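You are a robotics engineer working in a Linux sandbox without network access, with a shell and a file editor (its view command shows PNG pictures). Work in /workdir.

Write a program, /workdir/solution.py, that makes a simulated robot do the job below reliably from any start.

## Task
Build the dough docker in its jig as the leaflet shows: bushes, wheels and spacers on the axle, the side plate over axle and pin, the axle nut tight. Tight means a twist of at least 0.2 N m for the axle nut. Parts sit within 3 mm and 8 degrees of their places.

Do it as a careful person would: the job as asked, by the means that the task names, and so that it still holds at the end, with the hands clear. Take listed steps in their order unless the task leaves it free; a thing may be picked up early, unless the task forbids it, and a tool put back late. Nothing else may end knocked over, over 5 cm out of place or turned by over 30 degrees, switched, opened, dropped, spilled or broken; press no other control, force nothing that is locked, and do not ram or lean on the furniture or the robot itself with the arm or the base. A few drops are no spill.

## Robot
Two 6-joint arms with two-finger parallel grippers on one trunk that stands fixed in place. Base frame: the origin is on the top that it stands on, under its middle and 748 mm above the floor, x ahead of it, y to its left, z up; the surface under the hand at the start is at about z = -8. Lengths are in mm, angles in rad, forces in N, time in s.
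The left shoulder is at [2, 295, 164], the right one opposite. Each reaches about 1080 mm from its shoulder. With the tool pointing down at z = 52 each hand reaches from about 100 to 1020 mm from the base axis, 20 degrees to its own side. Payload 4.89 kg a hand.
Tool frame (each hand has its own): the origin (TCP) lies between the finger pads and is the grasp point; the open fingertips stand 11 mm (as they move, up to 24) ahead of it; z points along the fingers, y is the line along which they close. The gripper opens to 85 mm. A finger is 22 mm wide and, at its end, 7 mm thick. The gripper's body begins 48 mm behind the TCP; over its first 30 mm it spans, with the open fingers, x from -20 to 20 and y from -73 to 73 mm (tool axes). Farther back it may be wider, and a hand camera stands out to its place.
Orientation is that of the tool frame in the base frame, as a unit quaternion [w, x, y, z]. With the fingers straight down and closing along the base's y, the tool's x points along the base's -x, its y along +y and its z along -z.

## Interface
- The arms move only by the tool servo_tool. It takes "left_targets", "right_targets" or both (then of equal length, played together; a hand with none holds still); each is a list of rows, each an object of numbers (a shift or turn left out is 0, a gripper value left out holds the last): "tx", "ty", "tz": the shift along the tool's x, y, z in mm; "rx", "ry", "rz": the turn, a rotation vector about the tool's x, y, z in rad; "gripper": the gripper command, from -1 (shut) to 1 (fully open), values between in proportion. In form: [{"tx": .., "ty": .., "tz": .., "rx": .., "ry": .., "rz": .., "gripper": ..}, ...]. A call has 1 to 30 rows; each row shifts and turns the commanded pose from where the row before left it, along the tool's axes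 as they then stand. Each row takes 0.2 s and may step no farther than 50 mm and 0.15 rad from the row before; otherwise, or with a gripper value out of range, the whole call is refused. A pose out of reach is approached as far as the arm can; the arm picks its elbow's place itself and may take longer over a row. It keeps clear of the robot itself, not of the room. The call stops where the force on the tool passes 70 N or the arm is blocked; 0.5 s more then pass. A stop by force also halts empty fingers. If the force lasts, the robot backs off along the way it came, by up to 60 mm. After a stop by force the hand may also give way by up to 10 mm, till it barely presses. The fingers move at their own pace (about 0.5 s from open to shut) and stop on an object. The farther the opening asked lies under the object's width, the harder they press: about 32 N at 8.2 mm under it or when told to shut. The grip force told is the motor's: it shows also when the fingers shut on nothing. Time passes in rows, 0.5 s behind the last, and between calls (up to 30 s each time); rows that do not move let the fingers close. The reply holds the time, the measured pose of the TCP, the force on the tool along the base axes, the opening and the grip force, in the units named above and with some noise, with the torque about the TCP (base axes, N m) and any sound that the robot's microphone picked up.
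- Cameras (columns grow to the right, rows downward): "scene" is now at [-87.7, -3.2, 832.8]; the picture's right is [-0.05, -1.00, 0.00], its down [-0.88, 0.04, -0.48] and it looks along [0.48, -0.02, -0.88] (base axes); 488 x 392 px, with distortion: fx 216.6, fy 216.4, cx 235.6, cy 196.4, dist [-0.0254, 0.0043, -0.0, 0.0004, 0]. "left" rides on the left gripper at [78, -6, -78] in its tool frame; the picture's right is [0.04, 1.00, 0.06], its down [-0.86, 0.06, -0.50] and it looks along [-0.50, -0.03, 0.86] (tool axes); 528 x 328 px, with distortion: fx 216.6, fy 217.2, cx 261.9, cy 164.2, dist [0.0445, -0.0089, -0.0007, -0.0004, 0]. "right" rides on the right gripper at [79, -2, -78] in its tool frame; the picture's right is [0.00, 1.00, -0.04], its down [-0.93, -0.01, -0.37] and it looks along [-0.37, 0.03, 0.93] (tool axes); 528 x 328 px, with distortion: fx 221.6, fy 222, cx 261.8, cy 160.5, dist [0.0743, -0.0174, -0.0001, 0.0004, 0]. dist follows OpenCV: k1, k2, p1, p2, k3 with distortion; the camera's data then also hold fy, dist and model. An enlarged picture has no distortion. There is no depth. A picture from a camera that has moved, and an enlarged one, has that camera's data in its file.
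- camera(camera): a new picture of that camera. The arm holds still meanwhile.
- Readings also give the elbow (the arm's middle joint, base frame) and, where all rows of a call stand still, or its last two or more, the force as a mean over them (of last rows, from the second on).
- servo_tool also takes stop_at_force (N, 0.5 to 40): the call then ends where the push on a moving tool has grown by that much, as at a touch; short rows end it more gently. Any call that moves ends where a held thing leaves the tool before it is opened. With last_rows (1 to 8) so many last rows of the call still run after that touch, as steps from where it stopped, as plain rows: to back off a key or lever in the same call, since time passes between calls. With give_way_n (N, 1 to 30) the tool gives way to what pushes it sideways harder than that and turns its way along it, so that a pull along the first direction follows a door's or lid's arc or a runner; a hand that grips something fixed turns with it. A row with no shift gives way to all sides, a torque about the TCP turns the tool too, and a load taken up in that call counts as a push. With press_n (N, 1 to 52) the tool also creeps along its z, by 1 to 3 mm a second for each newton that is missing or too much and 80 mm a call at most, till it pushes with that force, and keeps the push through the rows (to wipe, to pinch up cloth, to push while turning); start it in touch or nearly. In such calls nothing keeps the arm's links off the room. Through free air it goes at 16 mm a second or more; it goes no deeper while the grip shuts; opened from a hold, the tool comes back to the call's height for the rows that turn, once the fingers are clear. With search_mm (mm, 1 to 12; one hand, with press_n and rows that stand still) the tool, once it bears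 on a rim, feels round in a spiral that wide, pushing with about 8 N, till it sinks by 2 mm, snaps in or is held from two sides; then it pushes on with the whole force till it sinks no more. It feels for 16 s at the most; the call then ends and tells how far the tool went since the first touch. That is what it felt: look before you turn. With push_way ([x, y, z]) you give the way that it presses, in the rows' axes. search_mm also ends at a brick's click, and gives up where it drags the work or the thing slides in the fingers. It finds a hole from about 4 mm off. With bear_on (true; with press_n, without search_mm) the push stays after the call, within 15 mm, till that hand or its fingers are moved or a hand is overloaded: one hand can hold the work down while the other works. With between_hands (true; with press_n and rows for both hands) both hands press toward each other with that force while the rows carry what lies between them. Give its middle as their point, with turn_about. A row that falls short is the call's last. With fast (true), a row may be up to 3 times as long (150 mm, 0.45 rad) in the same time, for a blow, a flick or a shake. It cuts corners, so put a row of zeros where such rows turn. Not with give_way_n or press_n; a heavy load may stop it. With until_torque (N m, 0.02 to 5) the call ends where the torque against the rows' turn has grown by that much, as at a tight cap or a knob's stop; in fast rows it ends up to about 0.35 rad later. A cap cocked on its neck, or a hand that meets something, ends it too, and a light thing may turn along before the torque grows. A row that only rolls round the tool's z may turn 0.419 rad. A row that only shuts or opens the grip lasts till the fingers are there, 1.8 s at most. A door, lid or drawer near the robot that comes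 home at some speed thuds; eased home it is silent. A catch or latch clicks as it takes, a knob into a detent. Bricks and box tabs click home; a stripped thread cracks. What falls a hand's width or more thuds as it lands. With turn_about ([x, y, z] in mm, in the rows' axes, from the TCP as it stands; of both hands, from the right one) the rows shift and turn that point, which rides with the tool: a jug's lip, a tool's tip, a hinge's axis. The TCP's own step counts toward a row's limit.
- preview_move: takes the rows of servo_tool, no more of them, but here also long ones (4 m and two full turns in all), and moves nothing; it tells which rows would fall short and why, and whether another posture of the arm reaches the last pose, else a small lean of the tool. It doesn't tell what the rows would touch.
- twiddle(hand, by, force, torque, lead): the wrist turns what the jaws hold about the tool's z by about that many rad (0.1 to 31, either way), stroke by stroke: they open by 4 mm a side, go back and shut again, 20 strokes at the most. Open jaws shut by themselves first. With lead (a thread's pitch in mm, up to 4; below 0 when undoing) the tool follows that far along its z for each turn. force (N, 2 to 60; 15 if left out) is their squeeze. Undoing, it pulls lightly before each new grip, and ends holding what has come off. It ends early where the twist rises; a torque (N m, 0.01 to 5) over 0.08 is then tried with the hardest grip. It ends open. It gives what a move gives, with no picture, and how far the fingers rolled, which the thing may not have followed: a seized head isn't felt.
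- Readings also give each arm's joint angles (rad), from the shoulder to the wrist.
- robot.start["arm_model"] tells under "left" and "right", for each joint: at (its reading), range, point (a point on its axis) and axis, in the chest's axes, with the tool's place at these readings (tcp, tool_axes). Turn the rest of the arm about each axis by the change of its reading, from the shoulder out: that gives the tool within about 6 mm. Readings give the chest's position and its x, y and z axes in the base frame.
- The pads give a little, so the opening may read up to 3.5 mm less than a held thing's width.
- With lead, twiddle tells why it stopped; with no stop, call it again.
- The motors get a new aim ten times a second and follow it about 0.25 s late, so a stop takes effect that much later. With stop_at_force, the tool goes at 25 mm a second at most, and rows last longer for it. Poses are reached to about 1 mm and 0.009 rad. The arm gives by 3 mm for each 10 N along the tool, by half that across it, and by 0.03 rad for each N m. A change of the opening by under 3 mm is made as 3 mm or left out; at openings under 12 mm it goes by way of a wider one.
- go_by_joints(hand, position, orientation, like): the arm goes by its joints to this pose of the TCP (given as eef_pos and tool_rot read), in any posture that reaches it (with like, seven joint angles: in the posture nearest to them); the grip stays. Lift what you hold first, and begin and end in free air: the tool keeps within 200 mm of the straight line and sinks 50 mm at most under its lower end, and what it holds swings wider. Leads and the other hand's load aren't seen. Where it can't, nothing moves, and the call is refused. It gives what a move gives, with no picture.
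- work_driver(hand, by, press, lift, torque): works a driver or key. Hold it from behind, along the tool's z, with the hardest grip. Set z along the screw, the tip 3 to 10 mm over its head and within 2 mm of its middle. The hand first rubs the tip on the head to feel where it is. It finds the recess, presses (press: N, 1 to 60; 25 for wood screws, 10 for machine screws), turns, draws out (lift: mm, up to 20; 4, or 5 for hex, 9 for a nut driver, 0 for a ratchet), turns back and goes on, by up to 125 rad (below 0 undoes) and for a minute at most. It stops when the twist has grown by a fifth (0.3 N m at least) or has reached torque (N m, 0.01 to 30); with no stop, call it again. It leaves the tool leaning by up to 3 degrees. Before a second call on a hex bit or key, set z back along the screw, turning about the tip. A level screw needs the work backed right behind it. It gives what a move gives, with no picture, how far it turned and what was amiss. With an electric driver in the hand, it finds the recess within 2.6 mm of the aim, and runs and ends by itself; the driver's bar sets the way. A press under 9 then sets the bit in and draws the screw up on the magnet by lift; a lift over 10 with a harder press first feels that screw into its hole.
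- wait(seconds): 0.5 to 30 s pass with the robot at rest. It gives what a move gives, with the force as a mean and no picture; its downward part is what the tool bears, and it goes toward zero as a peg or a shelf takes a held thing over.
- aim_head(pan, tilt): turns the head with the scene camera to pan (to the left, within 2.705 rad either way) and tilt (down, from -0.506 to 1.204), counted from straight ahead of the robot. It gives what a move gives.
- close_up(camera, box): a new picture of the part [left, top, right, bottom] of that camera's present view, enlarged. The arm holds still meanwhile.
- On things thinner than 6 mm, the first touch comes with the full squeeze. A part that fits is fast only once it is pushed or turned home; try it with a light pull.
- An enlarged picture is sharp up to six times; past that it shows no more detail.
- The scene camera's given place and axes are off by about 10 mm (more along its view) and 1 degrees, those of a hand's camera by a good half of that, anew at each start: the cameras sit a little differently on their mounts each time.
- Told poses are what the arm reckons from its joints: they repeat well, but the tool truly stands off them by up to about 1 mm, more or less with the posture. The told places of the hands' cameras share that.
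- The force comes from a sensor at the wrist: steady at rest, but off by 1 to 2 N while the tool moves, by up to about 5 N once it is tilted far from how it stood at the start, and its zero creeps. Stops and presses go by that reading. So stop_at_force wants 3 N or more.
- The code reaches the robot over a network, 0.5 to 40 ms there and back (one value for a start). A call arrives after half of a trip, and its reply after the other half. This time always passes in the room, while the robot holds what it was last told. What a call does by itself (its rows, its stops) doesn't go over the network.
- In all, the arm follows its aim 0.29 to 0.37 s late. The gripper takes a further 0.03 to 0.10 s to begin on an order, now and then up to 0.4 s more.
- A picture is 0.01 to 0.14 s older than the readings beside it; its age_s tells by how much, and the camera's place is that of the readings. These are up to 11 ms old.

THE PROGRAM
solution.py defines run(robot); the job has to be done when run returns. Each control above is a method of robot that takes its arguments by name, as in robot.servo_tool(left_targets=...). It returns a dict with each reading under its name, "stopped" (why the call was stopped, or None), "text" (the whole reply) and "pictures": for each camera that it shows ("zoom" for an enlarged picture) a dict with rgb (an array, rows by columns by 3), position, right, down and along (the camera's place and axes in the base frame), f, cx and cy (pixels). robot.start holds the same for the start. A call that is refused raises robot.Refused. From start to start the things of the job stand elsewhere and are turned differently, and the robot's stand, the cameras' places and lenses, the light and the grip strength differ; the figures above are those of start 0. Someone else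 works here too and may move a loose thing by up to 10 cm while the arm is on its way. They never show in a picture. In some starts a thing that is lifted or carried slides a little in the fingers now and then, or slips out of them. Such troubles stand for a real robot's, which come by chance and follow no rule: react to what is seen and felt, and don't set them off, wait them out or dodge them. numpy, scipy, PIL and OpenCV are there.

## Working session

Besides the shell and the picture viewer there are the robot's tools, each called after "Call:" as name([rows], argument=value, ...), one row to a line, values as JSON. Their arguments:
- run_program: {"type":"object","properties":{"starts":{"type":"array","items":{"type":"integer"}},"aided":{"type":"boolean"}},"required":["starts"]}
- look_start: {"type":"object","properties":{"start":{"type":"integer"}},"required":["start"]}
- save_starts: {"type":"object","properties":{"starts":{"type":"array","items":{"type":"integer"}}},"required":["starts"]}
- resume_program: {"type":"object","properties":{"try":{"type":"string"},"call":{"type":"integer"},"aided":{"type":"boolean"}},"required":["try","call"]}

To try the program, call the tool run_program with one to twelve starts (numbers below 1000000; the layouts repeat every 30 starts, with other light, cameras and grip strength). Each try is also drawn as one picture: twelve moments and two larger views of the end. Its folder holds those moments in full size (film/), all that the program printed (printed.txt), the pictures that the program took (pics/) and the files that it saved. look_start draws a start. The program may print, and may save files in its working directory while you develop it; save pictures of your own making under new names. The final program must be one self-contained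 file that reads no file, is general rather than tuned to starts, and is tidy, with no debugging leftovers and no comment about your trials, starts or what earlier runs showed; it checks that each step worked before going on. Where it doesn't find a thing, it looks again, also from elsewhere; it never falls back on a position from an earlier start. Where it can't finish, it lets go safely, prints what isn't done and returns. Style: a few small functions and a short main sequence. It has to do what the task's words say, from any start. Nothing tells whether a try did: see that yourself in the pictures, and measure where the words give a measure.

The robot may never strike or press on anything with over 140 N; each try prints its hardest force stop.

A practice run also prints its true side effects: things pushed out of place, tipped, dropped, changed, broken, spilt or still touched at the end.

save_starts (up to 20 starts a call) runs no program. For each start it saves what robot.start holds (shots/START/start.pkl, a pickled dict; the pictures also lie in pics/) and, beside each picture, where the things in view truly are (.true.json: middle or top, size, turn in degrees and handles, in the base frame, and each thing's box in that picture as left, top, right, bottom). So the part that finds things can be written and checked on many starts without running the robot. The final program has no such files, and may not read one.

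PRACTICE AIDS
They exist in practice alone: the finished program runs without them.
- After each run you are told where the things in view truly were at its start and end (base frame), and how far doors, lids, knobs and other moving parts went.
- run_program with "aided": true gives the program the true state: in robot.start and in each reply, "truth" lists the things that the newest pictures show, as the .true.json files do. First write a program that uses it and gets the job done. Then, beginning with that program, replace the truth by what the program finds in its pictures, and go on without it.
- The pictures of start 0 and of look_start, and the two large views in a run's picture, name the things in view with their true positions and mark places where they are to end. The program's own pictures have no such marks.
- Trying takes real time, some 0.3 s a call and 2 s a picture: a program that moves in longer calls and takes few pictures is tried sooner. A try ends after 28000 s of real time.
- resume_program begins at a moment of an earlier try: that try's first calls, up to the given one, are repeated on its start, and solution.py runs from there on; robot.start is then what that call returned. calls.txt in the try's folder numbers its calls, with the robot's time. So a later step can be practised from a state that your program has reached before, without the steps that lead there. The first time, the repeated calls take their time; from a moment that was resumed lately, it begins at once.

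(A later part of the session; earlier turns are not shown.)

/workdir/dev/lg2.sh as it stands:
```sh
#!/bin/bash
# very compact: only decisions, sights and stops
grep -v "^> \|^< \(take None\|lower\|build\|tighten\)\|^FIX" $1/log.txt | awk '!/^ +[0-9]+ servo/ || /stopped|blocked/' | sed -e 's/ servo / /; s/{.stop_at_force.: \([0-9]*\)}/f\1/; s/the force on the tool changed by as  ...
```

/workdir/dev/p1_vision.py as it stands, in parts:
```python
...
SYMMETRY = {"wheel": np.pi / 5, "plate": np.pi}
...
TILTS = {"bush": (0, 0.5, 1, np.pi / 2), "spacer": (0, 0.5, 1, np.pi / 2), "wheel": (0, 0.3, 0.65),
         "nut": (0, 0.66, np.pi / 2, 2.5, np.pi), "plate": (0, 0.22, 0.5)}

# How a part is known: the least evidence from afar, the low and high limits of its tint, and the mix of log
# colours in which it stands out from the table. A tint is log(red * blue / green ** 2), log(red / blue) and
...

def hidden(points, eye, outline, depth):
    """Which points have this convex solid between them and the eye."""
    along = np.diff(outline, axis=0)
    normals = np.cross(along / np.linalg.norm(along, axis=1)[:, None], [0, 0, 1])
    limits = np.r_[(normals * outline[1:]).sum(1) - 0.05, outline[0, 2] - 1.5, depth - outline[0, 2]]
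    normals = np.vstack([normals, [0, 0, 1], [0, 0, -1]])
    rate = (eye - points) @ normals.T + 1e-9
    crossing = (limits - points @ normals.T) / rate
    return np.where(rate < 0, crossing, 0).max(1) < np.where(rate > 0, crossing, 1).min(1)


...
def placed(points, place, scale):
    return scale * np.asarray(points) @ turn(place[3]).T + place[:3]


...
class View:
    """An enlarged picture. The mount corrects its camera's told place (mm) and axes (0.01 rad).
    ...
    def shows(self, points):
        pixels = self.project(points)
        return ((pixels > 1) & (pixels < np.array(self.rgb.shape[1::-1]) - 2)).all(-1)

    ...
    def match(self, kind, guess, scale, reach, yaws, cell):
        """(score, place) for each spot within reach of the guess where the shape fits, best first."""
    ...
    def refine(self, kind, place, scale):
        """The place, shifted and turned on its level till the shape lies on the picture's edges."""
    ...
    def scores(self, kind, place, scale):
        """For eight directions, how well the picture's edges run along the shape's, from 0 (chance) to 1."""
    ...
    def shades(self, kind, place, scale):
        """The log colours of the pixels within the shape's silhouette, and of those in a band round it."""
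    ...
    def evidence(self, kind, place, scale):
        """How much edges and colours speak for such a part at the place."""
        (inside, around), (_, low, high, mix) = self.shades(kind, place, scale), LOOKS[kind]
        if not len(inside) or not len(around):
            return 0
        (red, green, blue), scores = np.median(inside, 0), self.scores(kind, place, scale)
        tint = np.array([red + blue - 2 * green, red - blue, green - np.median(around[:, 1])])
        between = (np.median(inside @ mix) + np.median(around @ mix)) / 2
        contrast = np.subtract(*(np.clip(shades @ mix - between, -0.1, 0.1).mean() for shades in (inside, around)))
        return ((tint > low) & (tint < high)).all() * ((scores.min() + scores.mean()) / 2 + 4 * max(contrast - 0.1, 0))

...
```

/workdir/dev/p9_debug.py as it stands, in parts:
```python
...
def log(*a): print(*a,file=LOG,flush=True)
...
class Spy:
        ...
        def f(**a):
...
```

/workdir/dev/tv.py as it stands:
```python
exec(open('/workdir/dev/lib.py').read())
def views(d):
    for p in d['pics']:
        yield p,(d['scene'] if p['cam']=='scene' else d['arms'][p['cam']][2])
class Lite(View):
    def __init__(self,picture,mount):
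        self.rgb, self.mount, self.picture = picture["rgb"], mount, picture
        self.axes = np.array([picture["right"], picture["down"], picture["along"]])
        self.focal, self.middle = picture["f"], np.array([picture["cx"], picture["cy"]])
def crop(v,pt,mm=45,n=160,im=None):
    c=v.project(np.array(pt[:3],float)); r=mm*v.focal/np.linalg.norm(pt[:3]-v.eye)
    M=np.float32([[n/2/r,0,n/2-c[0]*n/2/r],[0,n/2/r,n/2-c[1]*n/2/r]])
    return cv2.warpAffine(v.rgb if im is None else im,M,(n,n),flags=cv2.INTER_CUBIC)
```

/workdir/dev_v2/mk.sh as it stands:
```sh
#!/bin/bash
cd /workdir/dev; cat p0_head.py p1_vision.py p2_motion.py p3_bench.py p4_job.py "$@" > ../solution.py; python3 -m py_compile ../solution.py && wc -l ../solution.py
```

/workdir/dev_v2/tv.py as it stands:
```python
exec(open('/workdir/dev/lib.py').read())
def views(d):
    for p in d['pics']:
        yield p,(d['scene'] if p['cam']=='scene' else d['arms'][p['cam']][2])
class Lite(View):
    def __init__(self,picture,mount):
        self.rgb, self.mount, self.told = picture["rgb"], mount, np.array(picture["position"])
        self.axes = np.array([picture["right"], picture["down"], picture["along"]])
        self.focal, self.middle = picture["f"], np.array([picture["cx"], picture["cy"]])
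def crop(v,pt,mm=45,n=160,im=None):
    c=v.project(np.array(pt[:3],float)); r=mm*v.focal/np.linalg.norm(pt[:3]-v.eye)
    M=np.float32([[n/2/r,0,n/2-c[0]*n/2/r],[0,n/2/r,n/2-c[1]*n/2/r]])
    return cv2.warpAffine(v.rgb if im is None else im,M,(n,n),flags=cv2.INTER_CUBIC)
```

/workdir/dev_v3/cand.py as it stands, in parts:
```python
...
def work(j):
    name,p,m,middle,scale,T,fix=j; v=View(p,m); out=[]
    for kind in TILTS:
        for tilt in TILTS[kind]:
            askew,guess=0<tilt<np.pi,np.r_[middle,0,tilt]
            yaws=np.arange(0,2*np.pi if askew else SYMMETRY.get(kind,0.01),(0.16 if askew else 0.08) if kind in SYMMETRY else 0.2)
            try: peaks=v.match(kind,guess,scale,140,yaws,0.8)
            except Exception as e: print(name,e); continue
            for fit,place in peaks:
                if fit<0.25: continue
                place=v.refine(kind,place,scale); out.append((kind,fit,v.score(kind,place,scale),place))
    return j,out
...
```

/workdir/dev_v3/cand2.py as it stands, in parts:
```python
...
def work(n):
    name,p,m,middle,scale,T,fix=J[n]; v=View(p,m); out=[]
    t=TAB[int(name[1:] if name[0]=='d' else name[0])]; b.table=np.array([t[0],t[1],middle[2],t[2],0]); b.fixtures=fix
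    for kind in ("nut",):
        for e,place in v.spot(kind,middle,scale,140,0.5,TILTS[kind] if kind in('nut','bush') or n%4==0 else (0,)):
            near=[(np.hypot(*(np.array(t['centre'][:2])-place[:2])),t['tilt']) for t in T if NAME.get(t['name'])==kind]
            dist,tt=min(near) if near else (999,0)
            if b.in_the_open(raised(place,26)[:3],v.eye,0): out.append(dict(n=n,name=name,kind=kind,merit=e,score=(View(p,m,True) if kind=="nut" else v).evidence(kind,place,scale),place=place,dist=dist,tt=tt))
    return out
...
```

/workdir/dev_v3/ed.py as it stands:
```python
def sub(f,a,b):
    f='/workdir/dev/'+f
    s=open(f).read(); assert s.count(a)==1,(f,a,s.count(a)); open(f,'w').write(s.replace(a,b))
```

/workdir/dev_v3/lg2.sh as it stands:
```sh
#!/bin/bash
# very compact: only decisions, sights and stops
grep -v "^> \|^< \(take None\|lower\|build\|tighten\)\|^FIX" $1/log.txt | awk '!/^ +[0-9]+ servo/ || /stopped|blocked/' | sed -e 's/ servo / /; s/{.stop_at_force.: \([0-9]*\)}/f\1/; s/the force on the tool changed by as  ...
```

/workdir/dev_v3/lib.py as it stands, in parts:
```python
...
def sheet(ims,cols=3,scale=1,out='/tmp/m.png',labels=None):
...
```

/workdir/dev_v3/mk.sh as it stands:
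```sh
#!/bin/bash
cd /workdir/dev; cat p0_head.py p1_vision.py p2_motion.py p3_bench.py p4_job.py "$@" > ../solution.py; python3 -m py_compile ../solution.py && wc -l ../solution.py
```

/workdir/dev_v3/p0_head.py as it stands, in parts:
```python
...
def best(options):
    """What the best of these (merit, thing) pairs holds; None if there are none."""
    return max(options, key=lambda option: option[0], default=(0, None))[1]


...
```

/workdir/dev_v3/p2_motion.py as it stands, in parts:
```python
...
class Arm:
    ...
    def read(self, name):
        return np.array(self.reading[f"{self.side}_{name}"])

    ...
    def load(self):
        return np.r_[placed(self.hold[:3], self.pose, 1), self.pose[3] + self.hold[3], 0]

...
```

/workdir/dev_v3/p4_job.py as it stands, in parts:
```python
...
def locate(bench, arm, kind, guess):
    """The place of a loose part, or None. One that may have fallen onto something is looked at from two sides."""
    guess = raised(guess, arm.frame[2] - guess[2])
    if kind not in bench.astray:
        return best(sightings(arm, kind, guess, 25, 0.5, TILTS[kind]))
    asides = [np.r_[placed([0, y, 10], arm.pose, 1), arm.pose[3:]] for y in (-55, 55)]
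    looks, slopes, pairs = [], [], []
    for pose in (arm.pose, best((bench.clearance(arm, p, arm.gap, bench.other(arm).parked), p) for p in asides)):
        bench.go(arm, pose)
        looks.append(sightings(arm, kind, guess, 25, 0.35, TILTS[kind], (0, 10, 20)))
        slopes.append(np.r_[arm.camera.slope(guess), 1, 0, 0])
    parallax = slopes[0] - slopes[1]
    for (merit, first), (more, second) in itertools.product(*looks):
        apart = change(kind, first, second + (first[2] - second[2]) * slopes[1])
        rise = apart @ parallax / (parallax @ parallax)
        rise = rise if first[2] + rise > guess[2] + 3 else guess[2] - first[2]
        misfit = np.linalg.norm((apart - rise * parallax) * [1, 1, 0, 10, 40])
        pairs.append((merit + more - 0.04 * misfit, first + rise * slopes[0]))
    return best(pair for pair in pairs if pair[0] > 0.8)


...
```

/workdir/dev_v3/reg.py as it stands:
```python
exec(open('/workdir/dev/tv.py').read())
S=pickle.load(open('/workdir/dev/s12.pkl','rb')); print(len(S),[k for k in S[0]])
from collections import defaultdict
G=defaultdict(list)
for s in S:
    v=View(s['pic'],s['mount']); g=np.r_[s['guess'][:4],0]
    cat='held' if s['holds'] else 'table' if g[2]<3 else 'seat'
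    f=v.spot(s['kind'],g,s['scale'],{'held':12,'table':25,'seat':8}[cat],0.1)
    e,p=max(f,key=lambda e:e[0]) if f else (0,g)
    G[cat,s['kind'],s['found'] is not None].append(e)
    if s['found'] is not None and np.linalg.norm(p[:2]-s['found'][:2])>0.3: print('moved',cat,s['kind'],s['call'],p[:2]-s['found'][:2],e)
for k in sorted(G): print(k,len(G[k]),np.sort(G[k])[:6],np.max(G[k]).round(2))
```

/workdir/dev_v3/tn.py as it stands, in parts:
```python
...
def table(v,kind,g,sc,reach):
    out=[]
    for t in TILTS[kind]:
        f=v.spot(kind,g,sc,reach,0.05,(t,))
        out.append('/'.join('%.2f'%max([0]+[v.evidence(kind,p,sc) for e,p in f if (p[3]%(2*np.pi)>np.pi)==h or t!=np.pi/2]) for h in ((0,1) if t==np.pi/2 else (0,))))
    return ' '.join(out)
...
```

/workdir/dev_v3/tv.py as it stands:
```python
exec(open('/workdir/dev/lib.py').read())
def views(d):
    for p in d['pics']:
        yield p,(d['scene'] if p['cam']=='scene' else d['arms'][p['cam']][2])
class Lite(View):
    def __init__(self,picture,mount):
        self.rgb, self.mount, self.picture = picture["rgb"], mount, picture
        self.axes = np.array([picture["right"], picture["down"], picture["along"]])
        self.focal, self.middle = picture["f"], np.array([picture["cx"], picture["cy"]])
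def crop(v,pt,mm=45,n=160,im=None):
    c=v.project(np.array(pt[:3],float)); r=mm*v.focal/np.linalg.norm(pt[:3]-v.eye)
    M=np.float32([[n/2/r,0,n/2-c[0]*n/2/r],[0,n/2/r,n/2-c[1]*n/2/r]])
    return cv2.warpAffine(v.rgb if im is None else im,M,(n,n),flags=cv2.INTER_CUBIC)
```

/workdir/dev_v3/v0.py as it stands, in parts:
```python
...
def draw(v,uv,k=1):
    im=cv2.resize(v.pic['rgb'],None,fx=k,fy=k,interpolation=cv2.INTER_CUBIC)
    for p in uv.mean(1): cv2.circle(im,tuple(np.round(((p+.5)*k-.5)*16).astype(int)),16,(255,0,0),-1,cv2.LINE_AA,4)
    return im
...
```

```bash
cd /workdir/dev; cat > miss2.py <<'EOF'
# miss2.py RUN kind calls... : crops at the true part nearest the picture's middle, with tints
exec(open('/workdir/dev/tv.py').read())
d=pickle.load(open('/workdir/runs/'+sys.argv[1]+'/dbg.pkl','rb')); kind=sys.argv[2]; ims=[];lab=[]
sc=d['fix']['jig'][1]; z=d['fix']['jig'][0][2]; calls=eval(sys.argv[3])
for p,m in views(d):
    if p['call'] not in calls: continue
    v=View(p,m,kind=='nut')
    for t in p['truth']:
        P=np.array(t['centre'],float)
        if kind not in t['name'] or not v.shows(P) or P[2]>20: continue
        pl=v.refine(kind,v.match(kind,np.r_[P[:2],z,0,0],sc,8,[0],.4)[0][1],sc); im=v.rgb.copy(); draw(im,v,kind,pl,sc)
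        i,a=v.shades(kind,pl,sc); r,g,b=np.median(i,0); R,G,B=np.median(a,0)
        ims.append(crop(v,P,n=160,mm=35)); lab.append('%d %s ev%.2f e%.2f\n%.2f %.2f | %.2f %.2f\n%s'%(p['call'],p['cam'],v.evidence(kind,pl,sc),v.scores(kind,pl,sc).mean(),r+b-2*g,r-b,R+B-2*G,R-B,np.int32(np.exp([r,g,b])-5)))
sheet(ims,8,labels=lab)
EOF
python3 miss2.py 021_start39 spacer "[128,144,148,224,253,256,483,493,757,760,911,914,918,921]+list(range(203,220))+list(range(365,392))"
```

```text
(no output)
```

View /tmp/m.png

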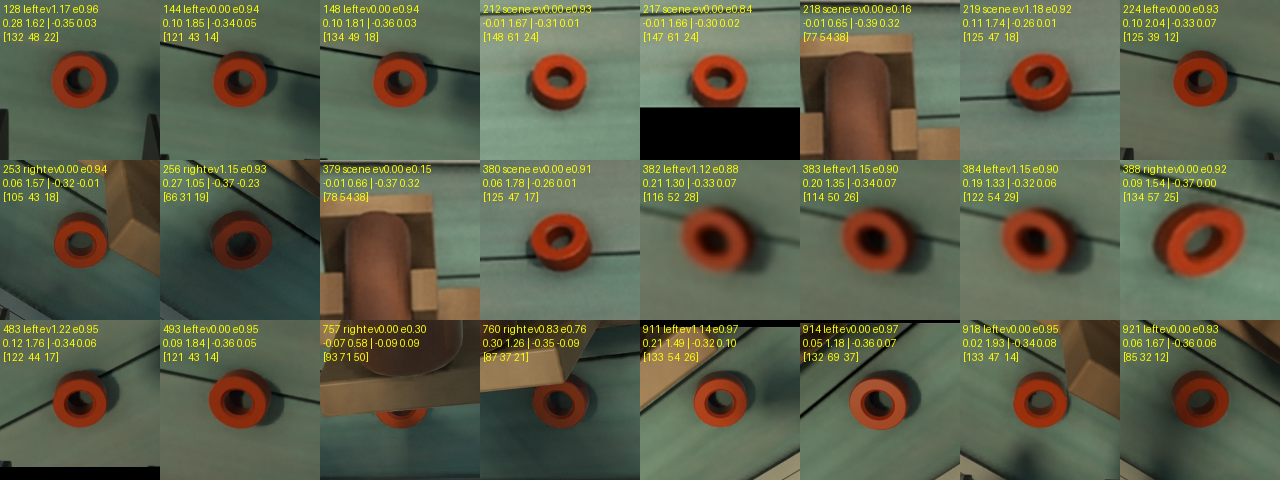

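```bash
cd /workdir/dev; cat > tints.py <<'EOF'
import os; os.environ['OMP_NUM_THREADS']='1'
exec(open('/workdir/dev/tv.py').read())
from collections import defaultdict,Counter
from multiprocessing import Pool
NAME={'end bush':'bush','spacer ring':'spacer','pin wheel':'wheel','axle nut':'nut','side plate':'plate'}
def tint(v,kind,pl,sc):
    i,a=v.shades(kind,pl,sc); r,g,b=np.median(i,0); return [r-g,g-b,g-np.median(a[:,1])]
def work(f):
    d=pickle.load(open(f,'rb')); out=[]; C=Counter(); sc=d['fix']['jig'][1]; z=d['fix']['jig'][0][2]; st=f.split('start')[1].split('/')[0]
    for s in d['sights']:
        if s['found'] is not None and (s['holds'] or s['guess'][2]>5):
            out.append((s['kind'],'up',st,tint(Lite(d['pics'][s['n']],s['mount']),s['kind'],np.r_[s['found'][:4],0],s['scale'])))
    for p,m in views(d):
        v=None
        for t in p.get('truth') or []:
            kind=NAME.get(t['name']); P=np.array(t['centre'],float); l=Lite(p,m)
            if not kind or t['tilt']>3 or P[2]>z+10 or not l.shows(P+[[25,0,0],[-25,0,0],[0,25,0],[0,-25,0]]).all() or l.focal/np.linalg.norm(P-l.eye)<.9: continue
            key=(tuple(P),p['cam']); C[key]+=1
            if C[key]>3: continue
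            v=v or View(p,m); pl=v.refine(kind,v.match(kind,np.r_[P[:2],z,0,0],sc,6,np.arange(0,SYMMETRY.get(kind,.01),.08),.5)[0][1],sc)
            if v.scores(kind,pl,sc).mean()>.65: out.append((kind,'table',st,tint(v,kind,pl,sc)))
    return out
F=sorted(glob.glob('/workdir/runs/01[23]*/dbg.pkl')+glob.glob('/workdir/runs/02[1-9]*/dbg.pkl'))
with Pool(2) as P: R=sum(P.map(work,F,1),[])
R+=[(c['kind'],'table',c['name'],[c['rg'],c['tint'][1]-c['rg'],c['tint'][2]]) for c in pickle.load(open('/workdir/dev/feat3.pkl','rb')) if c['dist']<8 and c['score']>.6]
pickle.dump(R,open('/workdir/dev/tints.pkl','wb'))
G=defaultdict(list)
for k,c,s,t in R: G[k,c].append(t)
for k in sorted(G): A=np.array(G[k]); print(k,len(A),A.min(0),np.percentile(A,5,0),np.percentile(A,95,0),A.max(0))
for k in ('nut','spacer'): A=np.array([t for kk,c,s,t in R if kk==k]); print(k,'rg-0.5gb',np.percentile(A[:,0]-.5*A[:,1],[0,2,50,98,100]))
EOF
python3 tints.py; cd ..; dev/lg2.sh runs/021_start37 400 | grep -B8 -A1 "^!" | sed 's/SIGHT \([0-9]*\) /S\1/; s/,(\(wheel\|bush\|nut\|plate\).*//; s/ 0.00 0.00//g; s/spacer,//g' | cut -c1-130 | head -40
```

```text
('bush', 'table') 155 [-0.34 -0.24 -1.59] [-0.25 -0.09 -1.24] [ 0.    0.14 -0.63] [ 0.05  0.22 -0.56]
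('bush', 'up') 37 [-0.29 -0.15 -1.5 ] [-0.26 -0.12 -1.22] [ 0.    0.08 -0.78] [ 0.03  0.11 -0.62]
('nut', 'table') 71 [-0.1   0.47 -0.5 ] [-0.04  0.5  -0.46] [0.3  1.   0.58] [0.38 1.05 0.66]
('nut', 'up') 17 [ 0.09  0.32 -0.58] [ 0.11  0.61 -0.55] [0.4  1.08 0.09] [0.41 1.17 0.23]
('plate', 'table') 90 [-0.32 -0.26 -0.48] [-0.2  -0.16 -0.34] [0.07 0.1  0.61] [0.17 0.21 0.88]
('plate', 'up') 18 [-0.05  0.03 -0.16] [-0.04  0.04 -0.07] [0.17 0.22 0.35] [0.18 0.25 0.64]
('spacer', 'table') 322 [ 0.29 -0.32 -1.21] [ 0.52 -0.19 -1.06] [ 1.04  0.79 -0.32] [ 1.21  0.97 -0.05]
('spacer', 'up') 72 [ 0.42 -0.2  -1.22] [ 0.53 -0.13 -1.12] [ 0.92  0.38 -0.61] [ 0.95  0.49 -0.58]
('wheel', 'table') 346 [-0.21 -0.15  0.02] [-0.09  0.    0.36] [0.05 0.18 0.72] [0.12 0.22 1.  ]
('wheel', 'up') 91 [-0.17 -0.16 -0.21] [-0.13 -0.07 -0.11] [0.09 0.18 0.87] [0.13 0.21 1.02]
nut rg-0.5gb [-0.39 -0.38 -0.21  0.04  0.06]
spacer rg-0.5gb [0.04 0.27 0.6  1.08 1.37]
< line_up [253.0 -30.1 100.7 -0.07 0.00]
  S210wheel [252.8 -30.4 78.7 -0.06 0.00] -> [-0.3 0.2 0.0 0.55 0.00] ev 0.67 [([254, -30, 85], 0)]
< height_on_axle 0
SURVEY spacer 5 ((plate,[296.2 -359.0 -0.8 2.79 0.00])
SURVEY spacer 7 (([126.5 -282.1 -0.8]),([206.0 -387.7 -0.8])
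  S258spacer [206.0 -387.7 -0.8] -> [1.1 0.1 0.0] ev 1.07 [([207, -388, 5], 0)]
  S261spacer [206.0 -387.7 -0.8] -> [-2.4 -5.8 0.0 3.93 1.57] ev 0.40 [([207, -388, 5], 0)]
< locate None
!  approach Trouble('the spacer is not where it was seen')
SURVEY spacer 6 (([126.9 -282.1 -0.8])
  S283spacer [126.9 -282.1 -0.8] -> [0.5 -1.2 0.0] ev 1.22 [([127, -283, 5], 0)]
  S286spacer [126.9 -282.1 -0.8] -> [0.2 -0.9 0.0] ev 1.23 [([127, -283, 5], 0)]
< locate [127.4 -283.3 -0.8]
< approach (right,[127.4 -283.3 -0.8],[124.9 -275.5 26.7 -1.26 -0.55],23.6,37.6,False,-0.6,0.0)
!  take Trouble('the fingers missed the spacer')
SURVEY spacer 6 (([79.3 -249.7 -0.8])
--
SURVEY spacer 4 ((plate,[296.2 -359.0 -0.8 2.80 0.00])
SURVEY spacer 4 ((bush,[464.6 -72.8 -0.8])
SURVEY spacer 4 ((wheel,[206.0 211.4 -0.8 0.06 0.00])
SURVEY spacer 4 ((plate,[296.2 -359.0 -0.8 2.79 0.00])
SURVEY spacer 5 (([206.0 -387.7 -0.8])
  S551spacer [206.0 -387.7 -0.8] -> [1.0 -0.1 0.0] ev 1.09 [([207, -388, 5], 0)]
  S554spacer [206.0 -387.7 -0.8] -> None [([207, -388, 5], 0)]
< locate None
!  approach Trouble('the spacer is not where it was seen')
SURVEY spacer 4 ((plate,[296.2 -359.0 -0.8 2.79 0.00])
```

```bash
cd /workdir/dev; cat > /tmp/e.py <<'EOF'
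import sys; sys.path.insert(0,'/workdir/dev')
from ed import sub
s=open('p1_vision.py').read()
a=s.index('# How a part is known'); b=s.index('def hidden(')
s=s[:a]+'''# How a part is known: the least evidence from afar, the low and high ends of its usual tint, and the mix of log
# colours in which it stands out from the table. A tint is log(red / green), log(green / blue) and
# log(brightness / that of the surroundings).
LOOKS = {"bush": (0.76, (-0.4, -0.3, -9), (0.12, 0.3, -0.45), (-1, -1, -1)),
         "spacer": (0.66, (0.38, -9, -9), (9, 9, 9), (1, -1, 0)),
         "wheel": (0.54, (-0.35, -0.3, -9), (0.25, 0.35, 9), (1, 1, 1)),
         "nut": (0.84, (-0.3, 0.35, -9), (0.45, 9, 9), (0.2, 0.8, -1)),
         "plate": (0.64, (-0.45, -0.35, -9), (0.3, 0.35, 9), (0, 0, 0))}


'''+s[b:]
open('p1_vision.py','w').write(s)
sub('p1_vision.py','np.array([red + blue - 2 * green, red - blue, green -','np.array([red - green, green - blue, green -')
sub('p1_vision.py','''        return ((tint > low) & (tint < high)).all() * ((scores.min() + scores.mean()) / 2 + 4 * max(contrast - 0.1, 0))''',
'''        strangeness = np.linalg.norm(tint - np.clip(tint, low, high))
        return (scores.min() + scores.mean()) / 2 + 4 * max(contrast - 0.1, 0) - 2.5 * strangeness''')
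EOF
python3 /tmp/e.py; python3 miss2.py 021_start37 spacer "[258,261,283,286,551,554]+list(range(292,330))"; grep -A7 "SIGHT 286" ../runs/021_start37/log.txt | grep servo | cut -c1-170;  grep -E "^ +29[12] servo" ../runs/021_start37/log.txt | cut -c1-170; cd ..;  dev/lg2.sh runs/021_start37 400 | grep -A12 "missed the spacer" | sed 's/SIGHT \([0-9]*\) /S\1/; s/,(\(wheel\|bush\|nut\|plate\).*//; s/ 0.00 0.00//g; s/spacer,//g' | cut -c1-130
```

```text
   288 servo r t410 2  [125.4, -275.1, 88.6] F [0.9, -1.1, 0.3] gap 38.4 0.1  
   289 servo r t414 19 {'stop_at_force': 6} [125.2, -275.3, 30.9] F [0.7, -0.9, 0.8] gap 38.4 0.1  
   290 servo r t416 5 {'stop_at_force': 4} [125.0, -275.0, 27.0] F [0.4, -1.0, 1.1] gap 38.4 0.0  
   291 servo r t417 1  [125.0, -275.0, 27.0] F [0.4, -0.8, 1.0] gap 0.0 25.3  
   291 servo r t417 1  [125.0, -275.0, 27.0] F [0.4, -0.8, 1.0] gap 0.0 25.3  
   292 servo r t418 1  [125.0, -275.0, 26.9] F [0.5, -1.1, 1.2] gap 38.0 0.0  
!  take Trouble('the fingers missed the spacer')
SURVEY spacer 6 (([79.3 -249.7 -0.8])
  S314spacer [79.3 -249.7 -0.8] -> [0.9 -1.2 0.0] ev 1.21 [([80, -251, 5], 0)]
  S317spacer [79.3 -249.7 -0.8] -> [0.9 -0.8 0.0] ev 1.21 [([80, -251, 5], 0)]
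< locate [80.2 -250.9 -0.8]
< approach (right,[80.2 -250.9 -0.8],[80.2 -246.2 26.7 -1.57 -0.30],23.6,37.6,False,-0.3,0.0)
< free_spot ([290.0 -240.0 -0.8 0.07 0.00],[289.7 -235.3 25.6 -1.50 -0.30])
   327 r t496 15 f4 [290, -235.2, 26.8] gap 22.8 34.8  13: touch 
  S333spacer [290.0 -240.0 -0.8 0.07 0.00] -> [0.7 -0.0 0.0] ev 1.13 [([290, -240, 5], 0)]
  S336spacer [290.0 -240.0 -0.8 0.07 0.00] -> [0.5 -0.2 0.0] ev 1.17 [([290, -240, 5], 0)]
< locate [290.7 -240.0 -0.8]
< approach (right,[290.7 -240.0 -0.8],[290.7 -240.0 24.5 0.07 0.00],23.6,37.6,True,0,0.0)
  S345spacer [253.2 -29.9 191.3 0.03 0.00] -> [0.7 0.2 0.0] ev 0.94 [([253, -30, 197], 0)]
```

View /tmp/m.png

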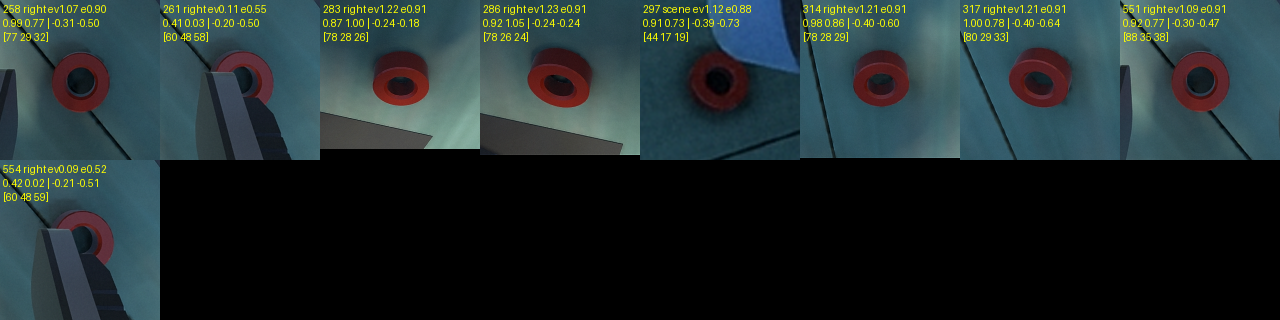

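```bash
cd /workdir/dev; cat > /tmp/e.py <<'EOF'
import sys; sys.path.insert(0,'/workdir/dev')
from ed import sub
sub('p4_job.py','placed([0, y, 10], arm.pose, 1)','placed([20, y, 10], arm.pose, 1)')
sub('p4_job.py','''    looks, slopes, pairs = [], [], []''','''    looks, slopes = [], []''')
sub('p4_job.py','''    parallax = slopes[0] - slopes[1]''','''    found, parallax = looks[0] + looks[1], slopes[0] - slopes[1]''')
sub('p4_job.py','''        pairs.append((merit + more - 0.04 * misfit, first + rise * slopes[0]))
    return best(pair for pair in pairs if pair[0] > 0.8)''','''        found.append((merit + more - 0.04 * misfit, first + rise * slopes[0]))
    return best(entry for entry in found if entry[0] > 0.8)''')
sub('cand2.py','for kind in ("nut",):','for kind in TILTS:')
EOF
python3 /tmp/e.py; python3 reg.py 2>&1 | grep "^(" | cut -c1-100; (time python3 cand2.py) 2>&1 | grep real; cat > an6.py <<'EOF'
import pickle,numpy as np
np.set_printoptions(precision=2,suppress=True,linewidth=200)
C=pickle.load(open('/workdir/dev/feat.pkl','rb'))
C=[c for c in C if not any(d['n']==c['n'] and d['merit']>c['merit'] and np.linalg.norm((d['place']-c['place'])[:2])<(13 if d['kind']!=c['kind'] else 40) for d in C)]
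for k in ('bush','spacer','wheel','nut','plate'):
    L=[c for c in C if c['kind']==k]
    print(k,np.sort([c['score'] for c in L if c['dist']<20])[:6]); F=sorted([c for c in L if c['dist']>20],key=lambda c:-c['score']); print('  ',len(F),' '.join('%s:%.2f,%.1f(%d,%d)'%(c['name'],c['score'],c['place'][4],*c['place'][:2]) for c in F[:10]))
EOF
python3 an6.py
```

```text
('held', 'bush', True) 10 [0.7  0.7  0.72 0.73 0.74 0.79] 0.95
('held', 'nut', False) 18 [0.47 0.49 0.49 0.49 0.49 0.5 ] 0.86
('held', 'nut', True) 3 [0.85 0.94 0.98] 0.98
('held', 'plate', True) 5 [0.68 0.75 0.78 0.8  0.84] 0.84
('held', 'spacer', True) 20 [0.59 0.71 0.75 0.8  0.81 0.81] 0.99
('held', 'wheel', True) 26 [0.48 0.52 0.52 0.53 0.53 0.53] 0.69
('seat', 'bush', True) 10 [0.54 0.55 0.55 0.58 0.58 0.66] 0.75
('seat', 'nut', False) 10 [0. 0. 0. 0. 0. 0.] 0.89
('seat', 'nut', True) 2 [0.91 0.95] 0.95
('seat', 'plate', False) 3 [0.   0.13 0.17] 0.17
('seat', 'plate', True) 5 [0.62 0.65 0.71 0.73 0.76] 0.76
('seat', 'spacer', True) 20 [0.65 0.67 0.67 0.68 0.7  0.7 ] 0.86
('seat', 'wheel', True) 25 [0.53 0.57 0.58 0.6  0.6  0.61] 0.91
('table', 'bush', True) 12 [1.01 1.02 1.04 1.05 1.06 1.06] 1.16
('table', 'nut', True) 25 [0.74 0.81 0.87 0.96 0.96 0.96] 1.2
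('table', 'plate', True) 8 [0.76 0.83 0.91 0.91 0.92 0.93] 0.98
('table', 'spacer', True) 27 [1.02 1.03 1.06 1.06 1.06 1.06] 1.26
('table', 'wheel', True) 32 [0.78 0.8  0.84 0.87 0.91 0.92] 1.07
Still running in the background as job /tmp/bash_jobs.1000/d121a8eb0bb6 (pid 6069).
```

```bash
tail -11 /tmp/bash_jobs.1000/d121a8eb0bb6/stdout
```

```text
real	12m56.415s
bush [0.81 0.83 0.88 0.91 0.92 0.93]
   25 d3:1.14,0.0(542,-305) d2:1.07,0.0(388,293) d5:1.03,0.0(104,-72) d5:1.00,0.0(135,-188) d2:1.00,0.0(388,293) d5:0.99,0.0(134,-188) d11:0.96,0.0(328,-89) 6c876s:0.96,0.0(314,-4) d9:0.94,0.0(191,-64) d6:0.94,0.5(263,-122)
spacer [0.83 1.05 1.09 1.1  1.11 1.12]
   23 d5:1.21,0.0(374,-332) d5:1.20,0.0(374,-332) d11:1.17,0.0(116,-187) d5:1.16,0.0(16,-246) d9:1.16,0.0(228,236) d3:1.16,0.0(521,-177) d11:1.15,0.0(234,123) d6:1.15,0.0(162,-115) 6c876s:1.15,0.0(169,-98) d9:1.15,0.0(452,-280)
wheel [0.65 0.68 0.72 0.73 0.79 0.82]
   30 d5:1.08,0.0(189,8) d4:1.05,0.0(239,239) d5:1.03,0.0(299,204) d5:1.02,0.0(312,68) d6:1.02,0.0(204,-246) d11:1.01,0.0(369,354) d5:1.01,0.0(423,-223) d11:1.01,0.0(369,354) d4:1.00,0.0(492,171) d11:0.99,0.0(136,239)
nut [0.62 0.74 0.84 0.96 1.   1.  ]
   34 d5:1.30,0.0(92,-124) d5:1.29,0.0(92,-124) d11:1.23,0.0(324,-140) d11:1.23,0.0(324,-140) d9:1.20,0.0(501,-183) d30:0.79,1.6(463,-57) d11:0.79,1.6(432,42) d11:0.75,1.6(484,48) d5:0.73,1.6(431,-65) d9:0.69,1.6(538,-83)
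plate [0.73 0.83 0.85 0.86 0.87 0.87]
   17 d5:0.92,0.0(236,-238) d9:0.85,0.0(379,79) d9:0.82,0.0(378,78) d11:0.82,0.0(344,88) d3:0.73,0.0(394,-422) d3:0.72,0.0(394,-422) d4:0.62,0.2(172,99) d30:0.54,0.0(461,-137) d3:0.54,0.2(318,-133) d30:0.53,0.0(260,-18)
```

```bash
cd /workdir/dev; sed -i "s/<20/<36/; s/>20/>36/" an6.py; python3 an6.py; ./mk.sh p9_debug.py
```

```text
bush [0.81 0.83 0.88 0.9  0.91 0.92]
   14 6c876s:0.96,0.0(314,-4) d11:0.75,1.0(99,510) d10:0.74,1.0(109,479) d1:0.69,1.6(27,530) d11:0.65,1.0(225,362) d3:0.64,1.0(233,337) d11:0.61,1.0(225,362) d9:0.58,1.0(244,354) d5:0.58,1.6(40,548) d11:0.54,0.5(162,241)
spacer [0.65 0.83 1.05 1.07 1.07 1.07]
   1 6c876s:1.15,0.0(169,-98)
wheel [0.65 0.68 0.72 0.73 0.73 0.79]
   0 
nut [0.62 0.74 0.84 0.96 1.   1.  ]
   29 d30:0.79,1.6(463,-57) d11:0.79,1.6(432,42) d11:0.75,1.6(484,48) d5:0.73,1.6(431,-65) d9:0.69,1.6(538,-83) d7:0.69,1.6(477,16) d9:0.67,1.6(385,-19) d9:0.65,1.6(318,-11) d11:0.64,1.6(322,32) d4:0.63,1.6(278,2)
plate [0.62 0.72 0.73 0.73 0.82 0.82]
   10 d30:0.54,0.0(461,-137) d3:0.54,0.2(318,-133) d30:0.53,0.0(260,-18) d3:0.53,0.0(522,-127) d4:0.52,0.0(614,-238) d5:0.52,0.0(213,-37) d3:0.51,0.0(522,-127) d10:0.50,0.2(355,132) 6c449s:0.50,0.2(469,0) d9:0.50,0.0(646,-339)
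1202 ../solution.py
```

Call:
run_program(starts=[0,3,35,38,39,64], aided=true)

```text
start 0: the program ran to its end; ended at 1162 s after 601 calls; force stops 0; side effects: none; picture: runs/022_start0/film.png
truly, at the start (base frame, mm): end bush middle [414.0, -274.0, -3.0], turned -53.0 degrees; pin wheel middle [125.0, -65.0, -1.0], turned -32.0 degrees; spacer ring middle [178.0, -6.0, -3.0], turned -53.0 degrees; pin wheel middle [408.0, 178.0, -1.0], turned 2.0 degrees; spacer ring middle [222.0, 307.0, -3.0], turned 155.0 degrees; spacer ring middle [206.0, -205.0, -3.0], turned -18.0 degrees; pin wheel middle [225.0, 121.0, -1.0], turned 129.0 degrees; spacer ring middle [467.0, -203.0, -3.0], turned -11.0 degrees; pin wheel middle [439.0, 64.0, -1.0], turned 104.0 degrees; end bush middle [364.0, 50.0, -3.0], turned 175.0 degrees; side plate middle [250.0, 43.0, -5.0], turned -99.0 degrees; axle nut middle [149.0, -218.0, -1.0], turned -153.0 degrees; leaflet middle [633.0, -33.0, 126.0], turned -93.0 degrees; docker frame middle [335.0, -71.0, 81.0], turned -96.0 degrees; wooden rest middle [392.0, -196.0, -1.0], turned -104.0 degrees
truly, at the end (base frame, mm): pin wheel middle [251.0, -62.0, 98.0], turned -69.0 degrees; pin wheel middle [251.0, -62.0, 29.0], turned -16.0 degrees; pin wheel middle [251.0, -62.0, 121.0], turned 165.0 degrees; pin wheel middle [251.0, -62.0, 75.0], turned 165.0 degrees; spacer ring middle [251.0, -62.0, 40.0], turned -21.0 degrees; pin wheel middle [251.0, -62.0, 52.0], turned 111.0 degrees; end bush middle [251.0, -62.0, 132.0], turned 172.0 degrees; side plate middle [276.0, -65.0, 141.0], turned -6.0 degrees; axle nut middle [251.0, -62.0, 151.0], turned 166.0 degrees
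step 3: the fingers missed the spacer
step 10: the wheel slipped out of the fingers
real 1675 s, 601 calls, 187 pics

start 3: the program ran to its end; ended at 1001 s after 484 calls; force stops 0; side effects: none; picture: runs/022_start3/film.png
truly, at the start (base frame, mm): end bush middle [514.0, -293.0, 0.0], turned 47.0 degrees; pin wheel middle [347.0, 101.0, 2.0], turned -38.0 degrees; spacer ring middle [281.0, -128.0, 0.0], turned 85.0 degrees; pin wheel middle [393.0, 36.0, 2.0], turned -112.0 degrees; spacer ring middle [313.0, -230.0, 0.0], turned 95.0 degrees; pin wheel middle [224.0, 118.0, 2.0], turned 7.0 degrees; spacer ring middle [495.0, -168.0, 0.0], turned 103.0 degrees; pin wheel middle [460.0, 142.0, 2.0], turned -126.0 degrees; spacer ring middle [313.0, -170.0, 0.0], turned 171.0 degrees; pin wheel middle [263.0, 258.0, 2.0], turned -126.0 degrees; side plate middle [370.0, -407.0, -2.0], turned 162.0 degrees; axle nut middle [205.0, -136.0, 3.0], turned 159.0 degrees; wooden rest middle [420.0, -206.0, 3.0], turned -76.0 degrees; docker frame middle [355.0, -61.0, 86.0], turned -89.0 degrees; leaflet middle [643.0, -6.0, 125.0], turned -85.0 degrees
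truly, at the end (base frame, mm): end bush middle [269.0, -63.0, 21.0], turned 45.0 degrees; pin wheel middle [269.0, -63.0, 80.0], turned -4.0 degrees; spacer ring middle [269.0, -63.0, 115.0], turned 86.0 degrees; pin wheel middle [269.0, -63.0, 103.0], turned 9.0 degrees; spacer ring middle [269.0, -62.0, 44.0], turned 77.0 degrees; pin wheel middle [269.0, -63.0, 56.0], turned 12.0 degrees; spacer ring middle [269.0, -63.0, 68.0], turned 113.0 degrees; pin wheel middle [269.0, -63.0, 33.0], turned -111.0 degrees; spacer ring middle [269.0, -63.0, 91.0], turned -171.0 degrees; pin wheel middle [269.0, -63.0, 127.0], turned 100.0 degrees; end bush middle [269.0, -63.0, 138.0], turned -87.0 degrees; side plate middle [294.0, -63.0, 148.0], turned -179.0 degrees; axle nut middle [269.0, -63.0, 157.0], turned 6.0 degrees; wooden rest middle [420.0, -206.0, 3.0], turned -76.0 degrees
step 13: the nut slipped out of the fingers
real 1922 s, 484 calls, 110 pics

start 35: the program ran to its end; ended at 1277 s after 653 calls; force stops 0; side effects: none; picture: runs/022_start35/film.png
truly, at the start (base frame, mm): end bush middle [83.0, -73.0, 0.0], turned -143.0 degrees; pin wheel middle [168.0, 7.0, 2.0], turned 102.0 degrees; spacer ring middle [-7.0, -247.0, 0.0], turned -111.0 degrees; pin wheel middle [397.0, -227.0, 2.0], turned 73.0 degrees; spacer ring middle [347.0, -335.0, 0.0], turned 90.0 degrees; pin wheel middle [290.0, 64.0, 2.0], turned -52.0 degrees; spacer ring middle [263.0, -145.0, 0.0], turned 24.0 degrees; pin wheel middle [194.0, 292.0, 2.0], turned -145.0 degrees; pin wheel middle [279.0, 200.0, 2.0], turned -2.0 degrees; end bush middle [112.0, -190.0, 0.0], turned -91.0 degrees; side plate middle [212.0, -240.0, -3.0], turned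 0.0 degrees; axle nut middle [70.0, -125.0, 2.0], turned -101.0 degrees; leaflet middle [555.0, -7.0, 131.0], turned -91.0 degrees; docker frame middle [269.0, -80.0, 86.0], turned -92.0 degrees
truly, at the end (base frame, mm): pin wheel middle [182.0, -76.0, 80.0], turned -11.0 degrees; pin wheel middle [181.0, -76.0, 56.0], turned 77.0 degrees; pin wheel middle [182.0, -76.0, 104.0], turned 114.0 degrees; pin wheel middle [181.0, -76.0, 128.0], turned -156.0 degrees; pin wheel middle [182.0, -76.0, 32.0], turned -7.0 degrees; end bush middle [182.0, -76.0, 139.0], turned -110.0 degrees; side plate middle [207.0, -77.0, 149.0], turned -2.0 degrees; axle nut middle [182.0, -76.0, 159.0], turned 4.0 degrees
step 2: the fingers missed the wheel
step 6: the wheel slipped out of the fingers
real 2033 s, 653 calls, 177 pics

start 38: the program ran to its end; ended at 842 s after 414 calls; force stops 0; side effects: none; picture: runs/022_start38/film.png
truly, at the start (base frame, mm): 
truly, at the end (base frame, mm): 
real 1544 s, 414 calls, 86 pics

start 39: the program ran to its end; ended at 879 s after 502 calls; force stops 0; side effects: none; picture: runs/022_start39/film.png
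truly, at the start (base frame, mm): pin wheel middle [493.0, 28.0, 3.0], turned 162.0 degrees; spacer ring middle [426.0, -296.0, 2.0], turned 40.0 degrees; pin wheel middle [216.0, -50.0, 3.0], turned 165.0 degrees; spacer ring middle [519.0, -91.0, 2.0], turned 6.0 degrees; pin wheel middle [442.0, -154.0, 3.0], turned 96.0 degrees; spacer ring middle [550.0, 155.0, 2.0], turned -57.0 degrees; pin wheel middle [346.0, 259.0, 3.0], turned -135.0 degrees; spacer ring middle [206.0, 224.0, 2.0], turned -9.0 degrees; pin wheel middle [208.0, 82.0, 3.0], turned 65.0 degrees; side plate middle [355.0, 65.0, -1.0], turned 23.0 degrees; axle nut middle [475.0, -199.0, 4.0], turned -139.0 degrees; leaflet middle [670.0, -87.0, 138.0], turned -104.0 degrees; docker frame middle [377.0, -59.0, 85.0], turned -100.0 degrees
truly, at the end (base frame, mm): end bush middle [295.0, -44.0, 136.0], turned 160.0 degrees; pin wheel middle [295.0, -44.0, 79.0], turned -166.0 degrees; spacer ring middle [294.0, -44.0, 45.0], turned 19.0 degrees; pin wheel middle [295.0, -44.0, 125.0], turned 160.0 degrees; spacer ring middle [295.0, -44.0, 113.0], turned -22.0 degrees; pin wheel middle [295.0, -44.0, 102.0], turned -1.0 degrees; spacer ring middle [294.0, -44.0, 67.0], turned -70.0 degrees; pin wheel middle [295.0, -44.0, 33.0], turned -162.0 degrees; pin wheel middle [295.0, -44.0, 56.0], turned 72.0 degrees; side plate middle [319.0, -49.0, 145.0], turned -11.0 degrees; axle nut middle [295.0, -44.0, 155.0], turned 36.0 degrees
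real 1363 s, 502 calls, 148 pics

start 64: the program ran to its end; ended at 1311 s after 708 calls; force stops 0; side effects: none; picture: runs/022_start64/film.png
truly, at the start (base frame, mm): pin wheel middle [173.0, 48.0, 5.0], turned 61.0 degrees; spacer ring middle [328.0, 33.0, 3.0], turned 10.0 degrees; pin wheel middle [474.0, 31.0, 5.0], turned 172.0 degrees; spacer ring middle [512.0, -335.0, 3.0], turned 38.0 degrees; pin wheel middle [250.0, 220.0, 5.0], turned -139.0 degrees; spacer ring middle [437.0, -230.0, 3.0], turned -74.0 degrees; pin wheel middle [499.0, 152.0, 5.0], turned 171.0 degrees; spacer ring middle [289.0, -165.0, 3.0], turned 114.0 degrees; pin wheel middle [396.0, 176.0, 5.0], turned 135.0 degrees; side plate middle [189.0, 84.0, 0.0], turned 165.0 degrees; axle nut middle [204.0, -120.0, 5.0], turned -37.0 degrees; leaflet middle [664.0, 10.0, 139.0], turned -101.0 degrees; docker frame middle [371.0, -47.0, 87.0], turned -102.0 degrees
truly, at the end (base frame, mm): pin wheel middle [173.0, 48.0, 5.0], turned 61.0 degrees; pin wheel middle [287.0, -30.0, 105.0], turned -111.0 degrees; spacer ring middle [287.0, -31.0, 70.0], turned 7.0 degrees; pin wheel middle [287.0, -31.0, 35.0], turned -166.0 degrees; spacer ring middle [321.0, -33.0, 38.0], turned -102.0 degrees; pin wheel middle [287.0, -31.0, 81.0], turned 162.0 degrees; pin wheel middle [287.0, -31.0, 58.0], turned 142.0 degrees; side plate middle [189.0, 84.0, 0.0], turned 165.0 degrees; axle nut middle [204.0, -120.0, 5.0], turned -37.0 degrees
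step 1: the bush has slid in the fingers
step 3: the spacer does not go on
step 3: the spacer does not go on
step 7: the spacer slipped out of the fingers
Stopped: no spacer is to be seen. Not fitted: spacer, wheel, bush, plate, nut.
real 1749 s, 708 calls, 330 pics
```

```bash
cd /workdir; sed -n '/^> build (2)/,/^> build (3)/p' runs/022_start64/log.txt | sed -n '/^> line_up/,$p' | grep -v "^> \|^< take\|^< lower" | sed -e 's/ servo / /; s/{.stop_at_force.: \([0-9]*\)}/f\1/; s/stopped in row.*as was asked/touch/; s/ cpu.*//; s/\.0\([],]\)/\1/g; s/spacer//' | cut -c1-170 | head -48
```

```text
   165 r t221 3  [509.2, -335.2, 97.5] F [0.5, -0.3, 0.1] gap 22.4 25.3  
   167 r t225 14  [288.4, -30.6, 211.7] F [0.4, -0.3, 0.3] gap 22.4 25.6  
  SIGHT 168  [288.4 -30.6 186.1 -0.20 0.00] -> [-1.9 -0.5 0.0 0.00 0.00] ev 0.77 [([290, -31, 187], 1)]
   169 r t226 1  [291.3, -30.6, 192.5] F [1, -0.1, 0.8] gap 22.4 25.5  
< line_up [290.9 -30.5 70.7 -0.20 0.00]
   170 r t228 22 f9 [292.1, -30.1, 190.5] F [0.8, -0.1, 1] gap 22.4 25.3 touch 
   171 r t229 20 f9 [292.1, -29.9, 190.3] F [0.7, -0.3, 0.7] gap 22.4 25.5 touch 
   172 r t230 20 f9 [292, -30, 190.1] F [0.6, -0.3, 0.8] gap 22.4 25.7 touch 
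   173 r t243 2 {'press_n': 8, 'search_mm': 3} [288.7, -31.9, 176.8] F [0.8, 0.4, 1.8] gap 22.4 25.6 stopped in row 2 (right hand): it sank and bears again, or is held fr
   174 r t245 11 f9 [288.8, -31.4, 176.3] F [0.9, 0.3, 0.3] gap 22.4 25.3 touch 
   175 r t248 2 {'press_n': 8, 'search_mm': 3} [288.7, -31.1, 169.3] F [1.2, -0.9, 1.6] gap 22.4 25.4 stopped in row 2 (right hand): it sank and bears again, or is held f
   176 r t250 6 f9 [288.8, -30.8, 169.4] F [1.1, -1, 0.9] gap 22.4 26.1 touch 
   177 r t257 2 {'press_n': 8, 'search_mm': 3} [287.4, -33.4, 169.4] F [1, 1.4, 1] gap 22.4 25.4 stopped in row 2 (right hand): it sank and bears again, or is held from t
   178 r t258 6 f9 [287.4, -33, 169.4] F [1.3, 0.7, 1.3] gap 22.4 25.7 touch 
   179 r t265 2 {'press_n': 8, 'search_mm': 3} [284.9, -27.8, 169.7] F [1, -1.6, 0.6] gap 22.4 26.0 stopped in row 2 (right hand): it sank and bears again, or is held fro
!  lower Trouble('the  does not go on')
   180 r t266 3  [285, -27.5, 219.8] F [0.6, -0.3, 0.1] gap 22.4 25.4  
< free_spot ([350.0 90.0 2.0 -0.20 0.00],[350.0 90.0 26.2 -0.20 0.00])
   182 r t272 10  [350.4, 90.2, 98.6] F [0.6, 0.2, 0.6] gap 22.4 26.2  
   183 r t276 21 f5 [350, 90.3, 35.9] F [0.5, -0.4, 0.3] gap 22.4 25.7  
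   184 r t279 14 f4 [350.1, 90.2, 28.7] F [0.9, -0.2, 1.2] gap 22.4 25.7 touch 
   185 r t280 1  [350.1, 90.2, 28.7] F [0.9, 0.3, 0.6] gap 34.4 0.0  
   186 r t281 3  [349.9, 89.5, 98.4] F [0.7, -0.2, 0.1] gap 34.4 0.0  
   188 r t290 18  [430.7, -224.4, 98.8] F [0.3, -0.3, 0.9] gap 34.4 0.0  
   189 r t291 1  [430.6, -224.4, 98.7] F [0.2, -0.3, 1.2] gap 37.6 0.0  
  SIGHT 190  [430.2 -224.9 2.0 0.00 0.00] -> [4.1 -4.8 0.0 0.00 0.00] ev 1.12 [([437, -230, 3], 0)]
< locate [434.3 -229.7 2.0 0.00 0.00]
   192 r t297 1  [434.4, -229.6, 100] F [0.4, 0.1, 0] gap 37.6 0.1  
   193 r t298 1  [434.3, -229.4, 100] F [0.8, -0.2, 0.1] gap 37.6 0.1  
  SIGHT 194  [434.3 -229.7 2.0 0.00 0.00] -> [0.4 -0.0 0.0 0.00 0.00] ev 1.09 [([437, -230, 3], 0)]
< locate [434.7 -229.7 2.0 0.00 0.00]
< approach (right,[434.7 -229.7 2.0 0.00 0.00],[434.7 -229.7 27.3 -0.31 0.00],22.5,36.5,True,0,0.0)
   196 r t300 1  [434, -230.3, 89.4] F [1, -0.5, 1.1] gap 37.6 0.1  
   197 r t304 20 f6 [434.6, -230.4, 31.3] F [0.8, -0.5, 1.5] gap 37.6 0.0  
   198 r t306 5 f4 [434.6, -229.3, 26.7] F [0.5, -0.3, 1.1] gap 37.6 0.1  
   199 r t307 1  [434.7, -229.3, 26.8] F [0.7, -0.4, 1.8] gap 23.2 25.1  
   200 r t308 3  [434.3, -229.2, 97.9] F [0.8, -0.1, 0.1] gap 23.2 25.1  
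   202 r t311 11  [288.9, -31.1, 210.4] F [0.6, -0.5, 0.1] gap 23.2 25.5  
  SIGHT 203  [289.0 -31.1 185.6 0.10 0.00] -> [-1.9 0.4 0.0 0.00 0.00] ev 0.83 [([291, -31, 187], 0)]
   204 r t312 1  [291, -31.8, 192] F [0.3, -0.7, 0.8] gap 23.2 25.6  
< line_up [290.8 -31.3 69.9 -0.21 0.00]
   205 r t315 22 f9 [291.7, -31.7, 178.7] F [2.6, -0.9, 2.1] gap 23.2 25.5 touch 
   206 r t317 13 f9 [292.5, -31.1, 178.8] F [2.5, -0.7, 1.4] gap 23.2 26.2 touch 
   207 r t318 13 f9 [292.1, -31.7, 178.6] F [2.7, -1, 1.6] gap 23.2 25.6 touch 
   208 r t327 2 {'press_n': 8, 'search_mm': 3} [295, -31.1, 161.7] F [2.1, -1.4, 1.8] gap 22.8 25.6 stopped in row 2 (right hand): it sank and bears again, or is held fro
   209 r t328 2 f9 [295.3, -31.1, 161.7] F [2.1, -1.2, 3.7] gap 22.8 26.2  
   210 r t329 15 f6 [295.5, -30.9, 161.1] F [2.5, -0.7, 0.5] gap 22.4 25.6 touch 
   211 r t330 1  [294.6, -30.6, 162] F [0.8, -0.5, 0.5] gap 34.4 0.2  ['heard: thud']
```

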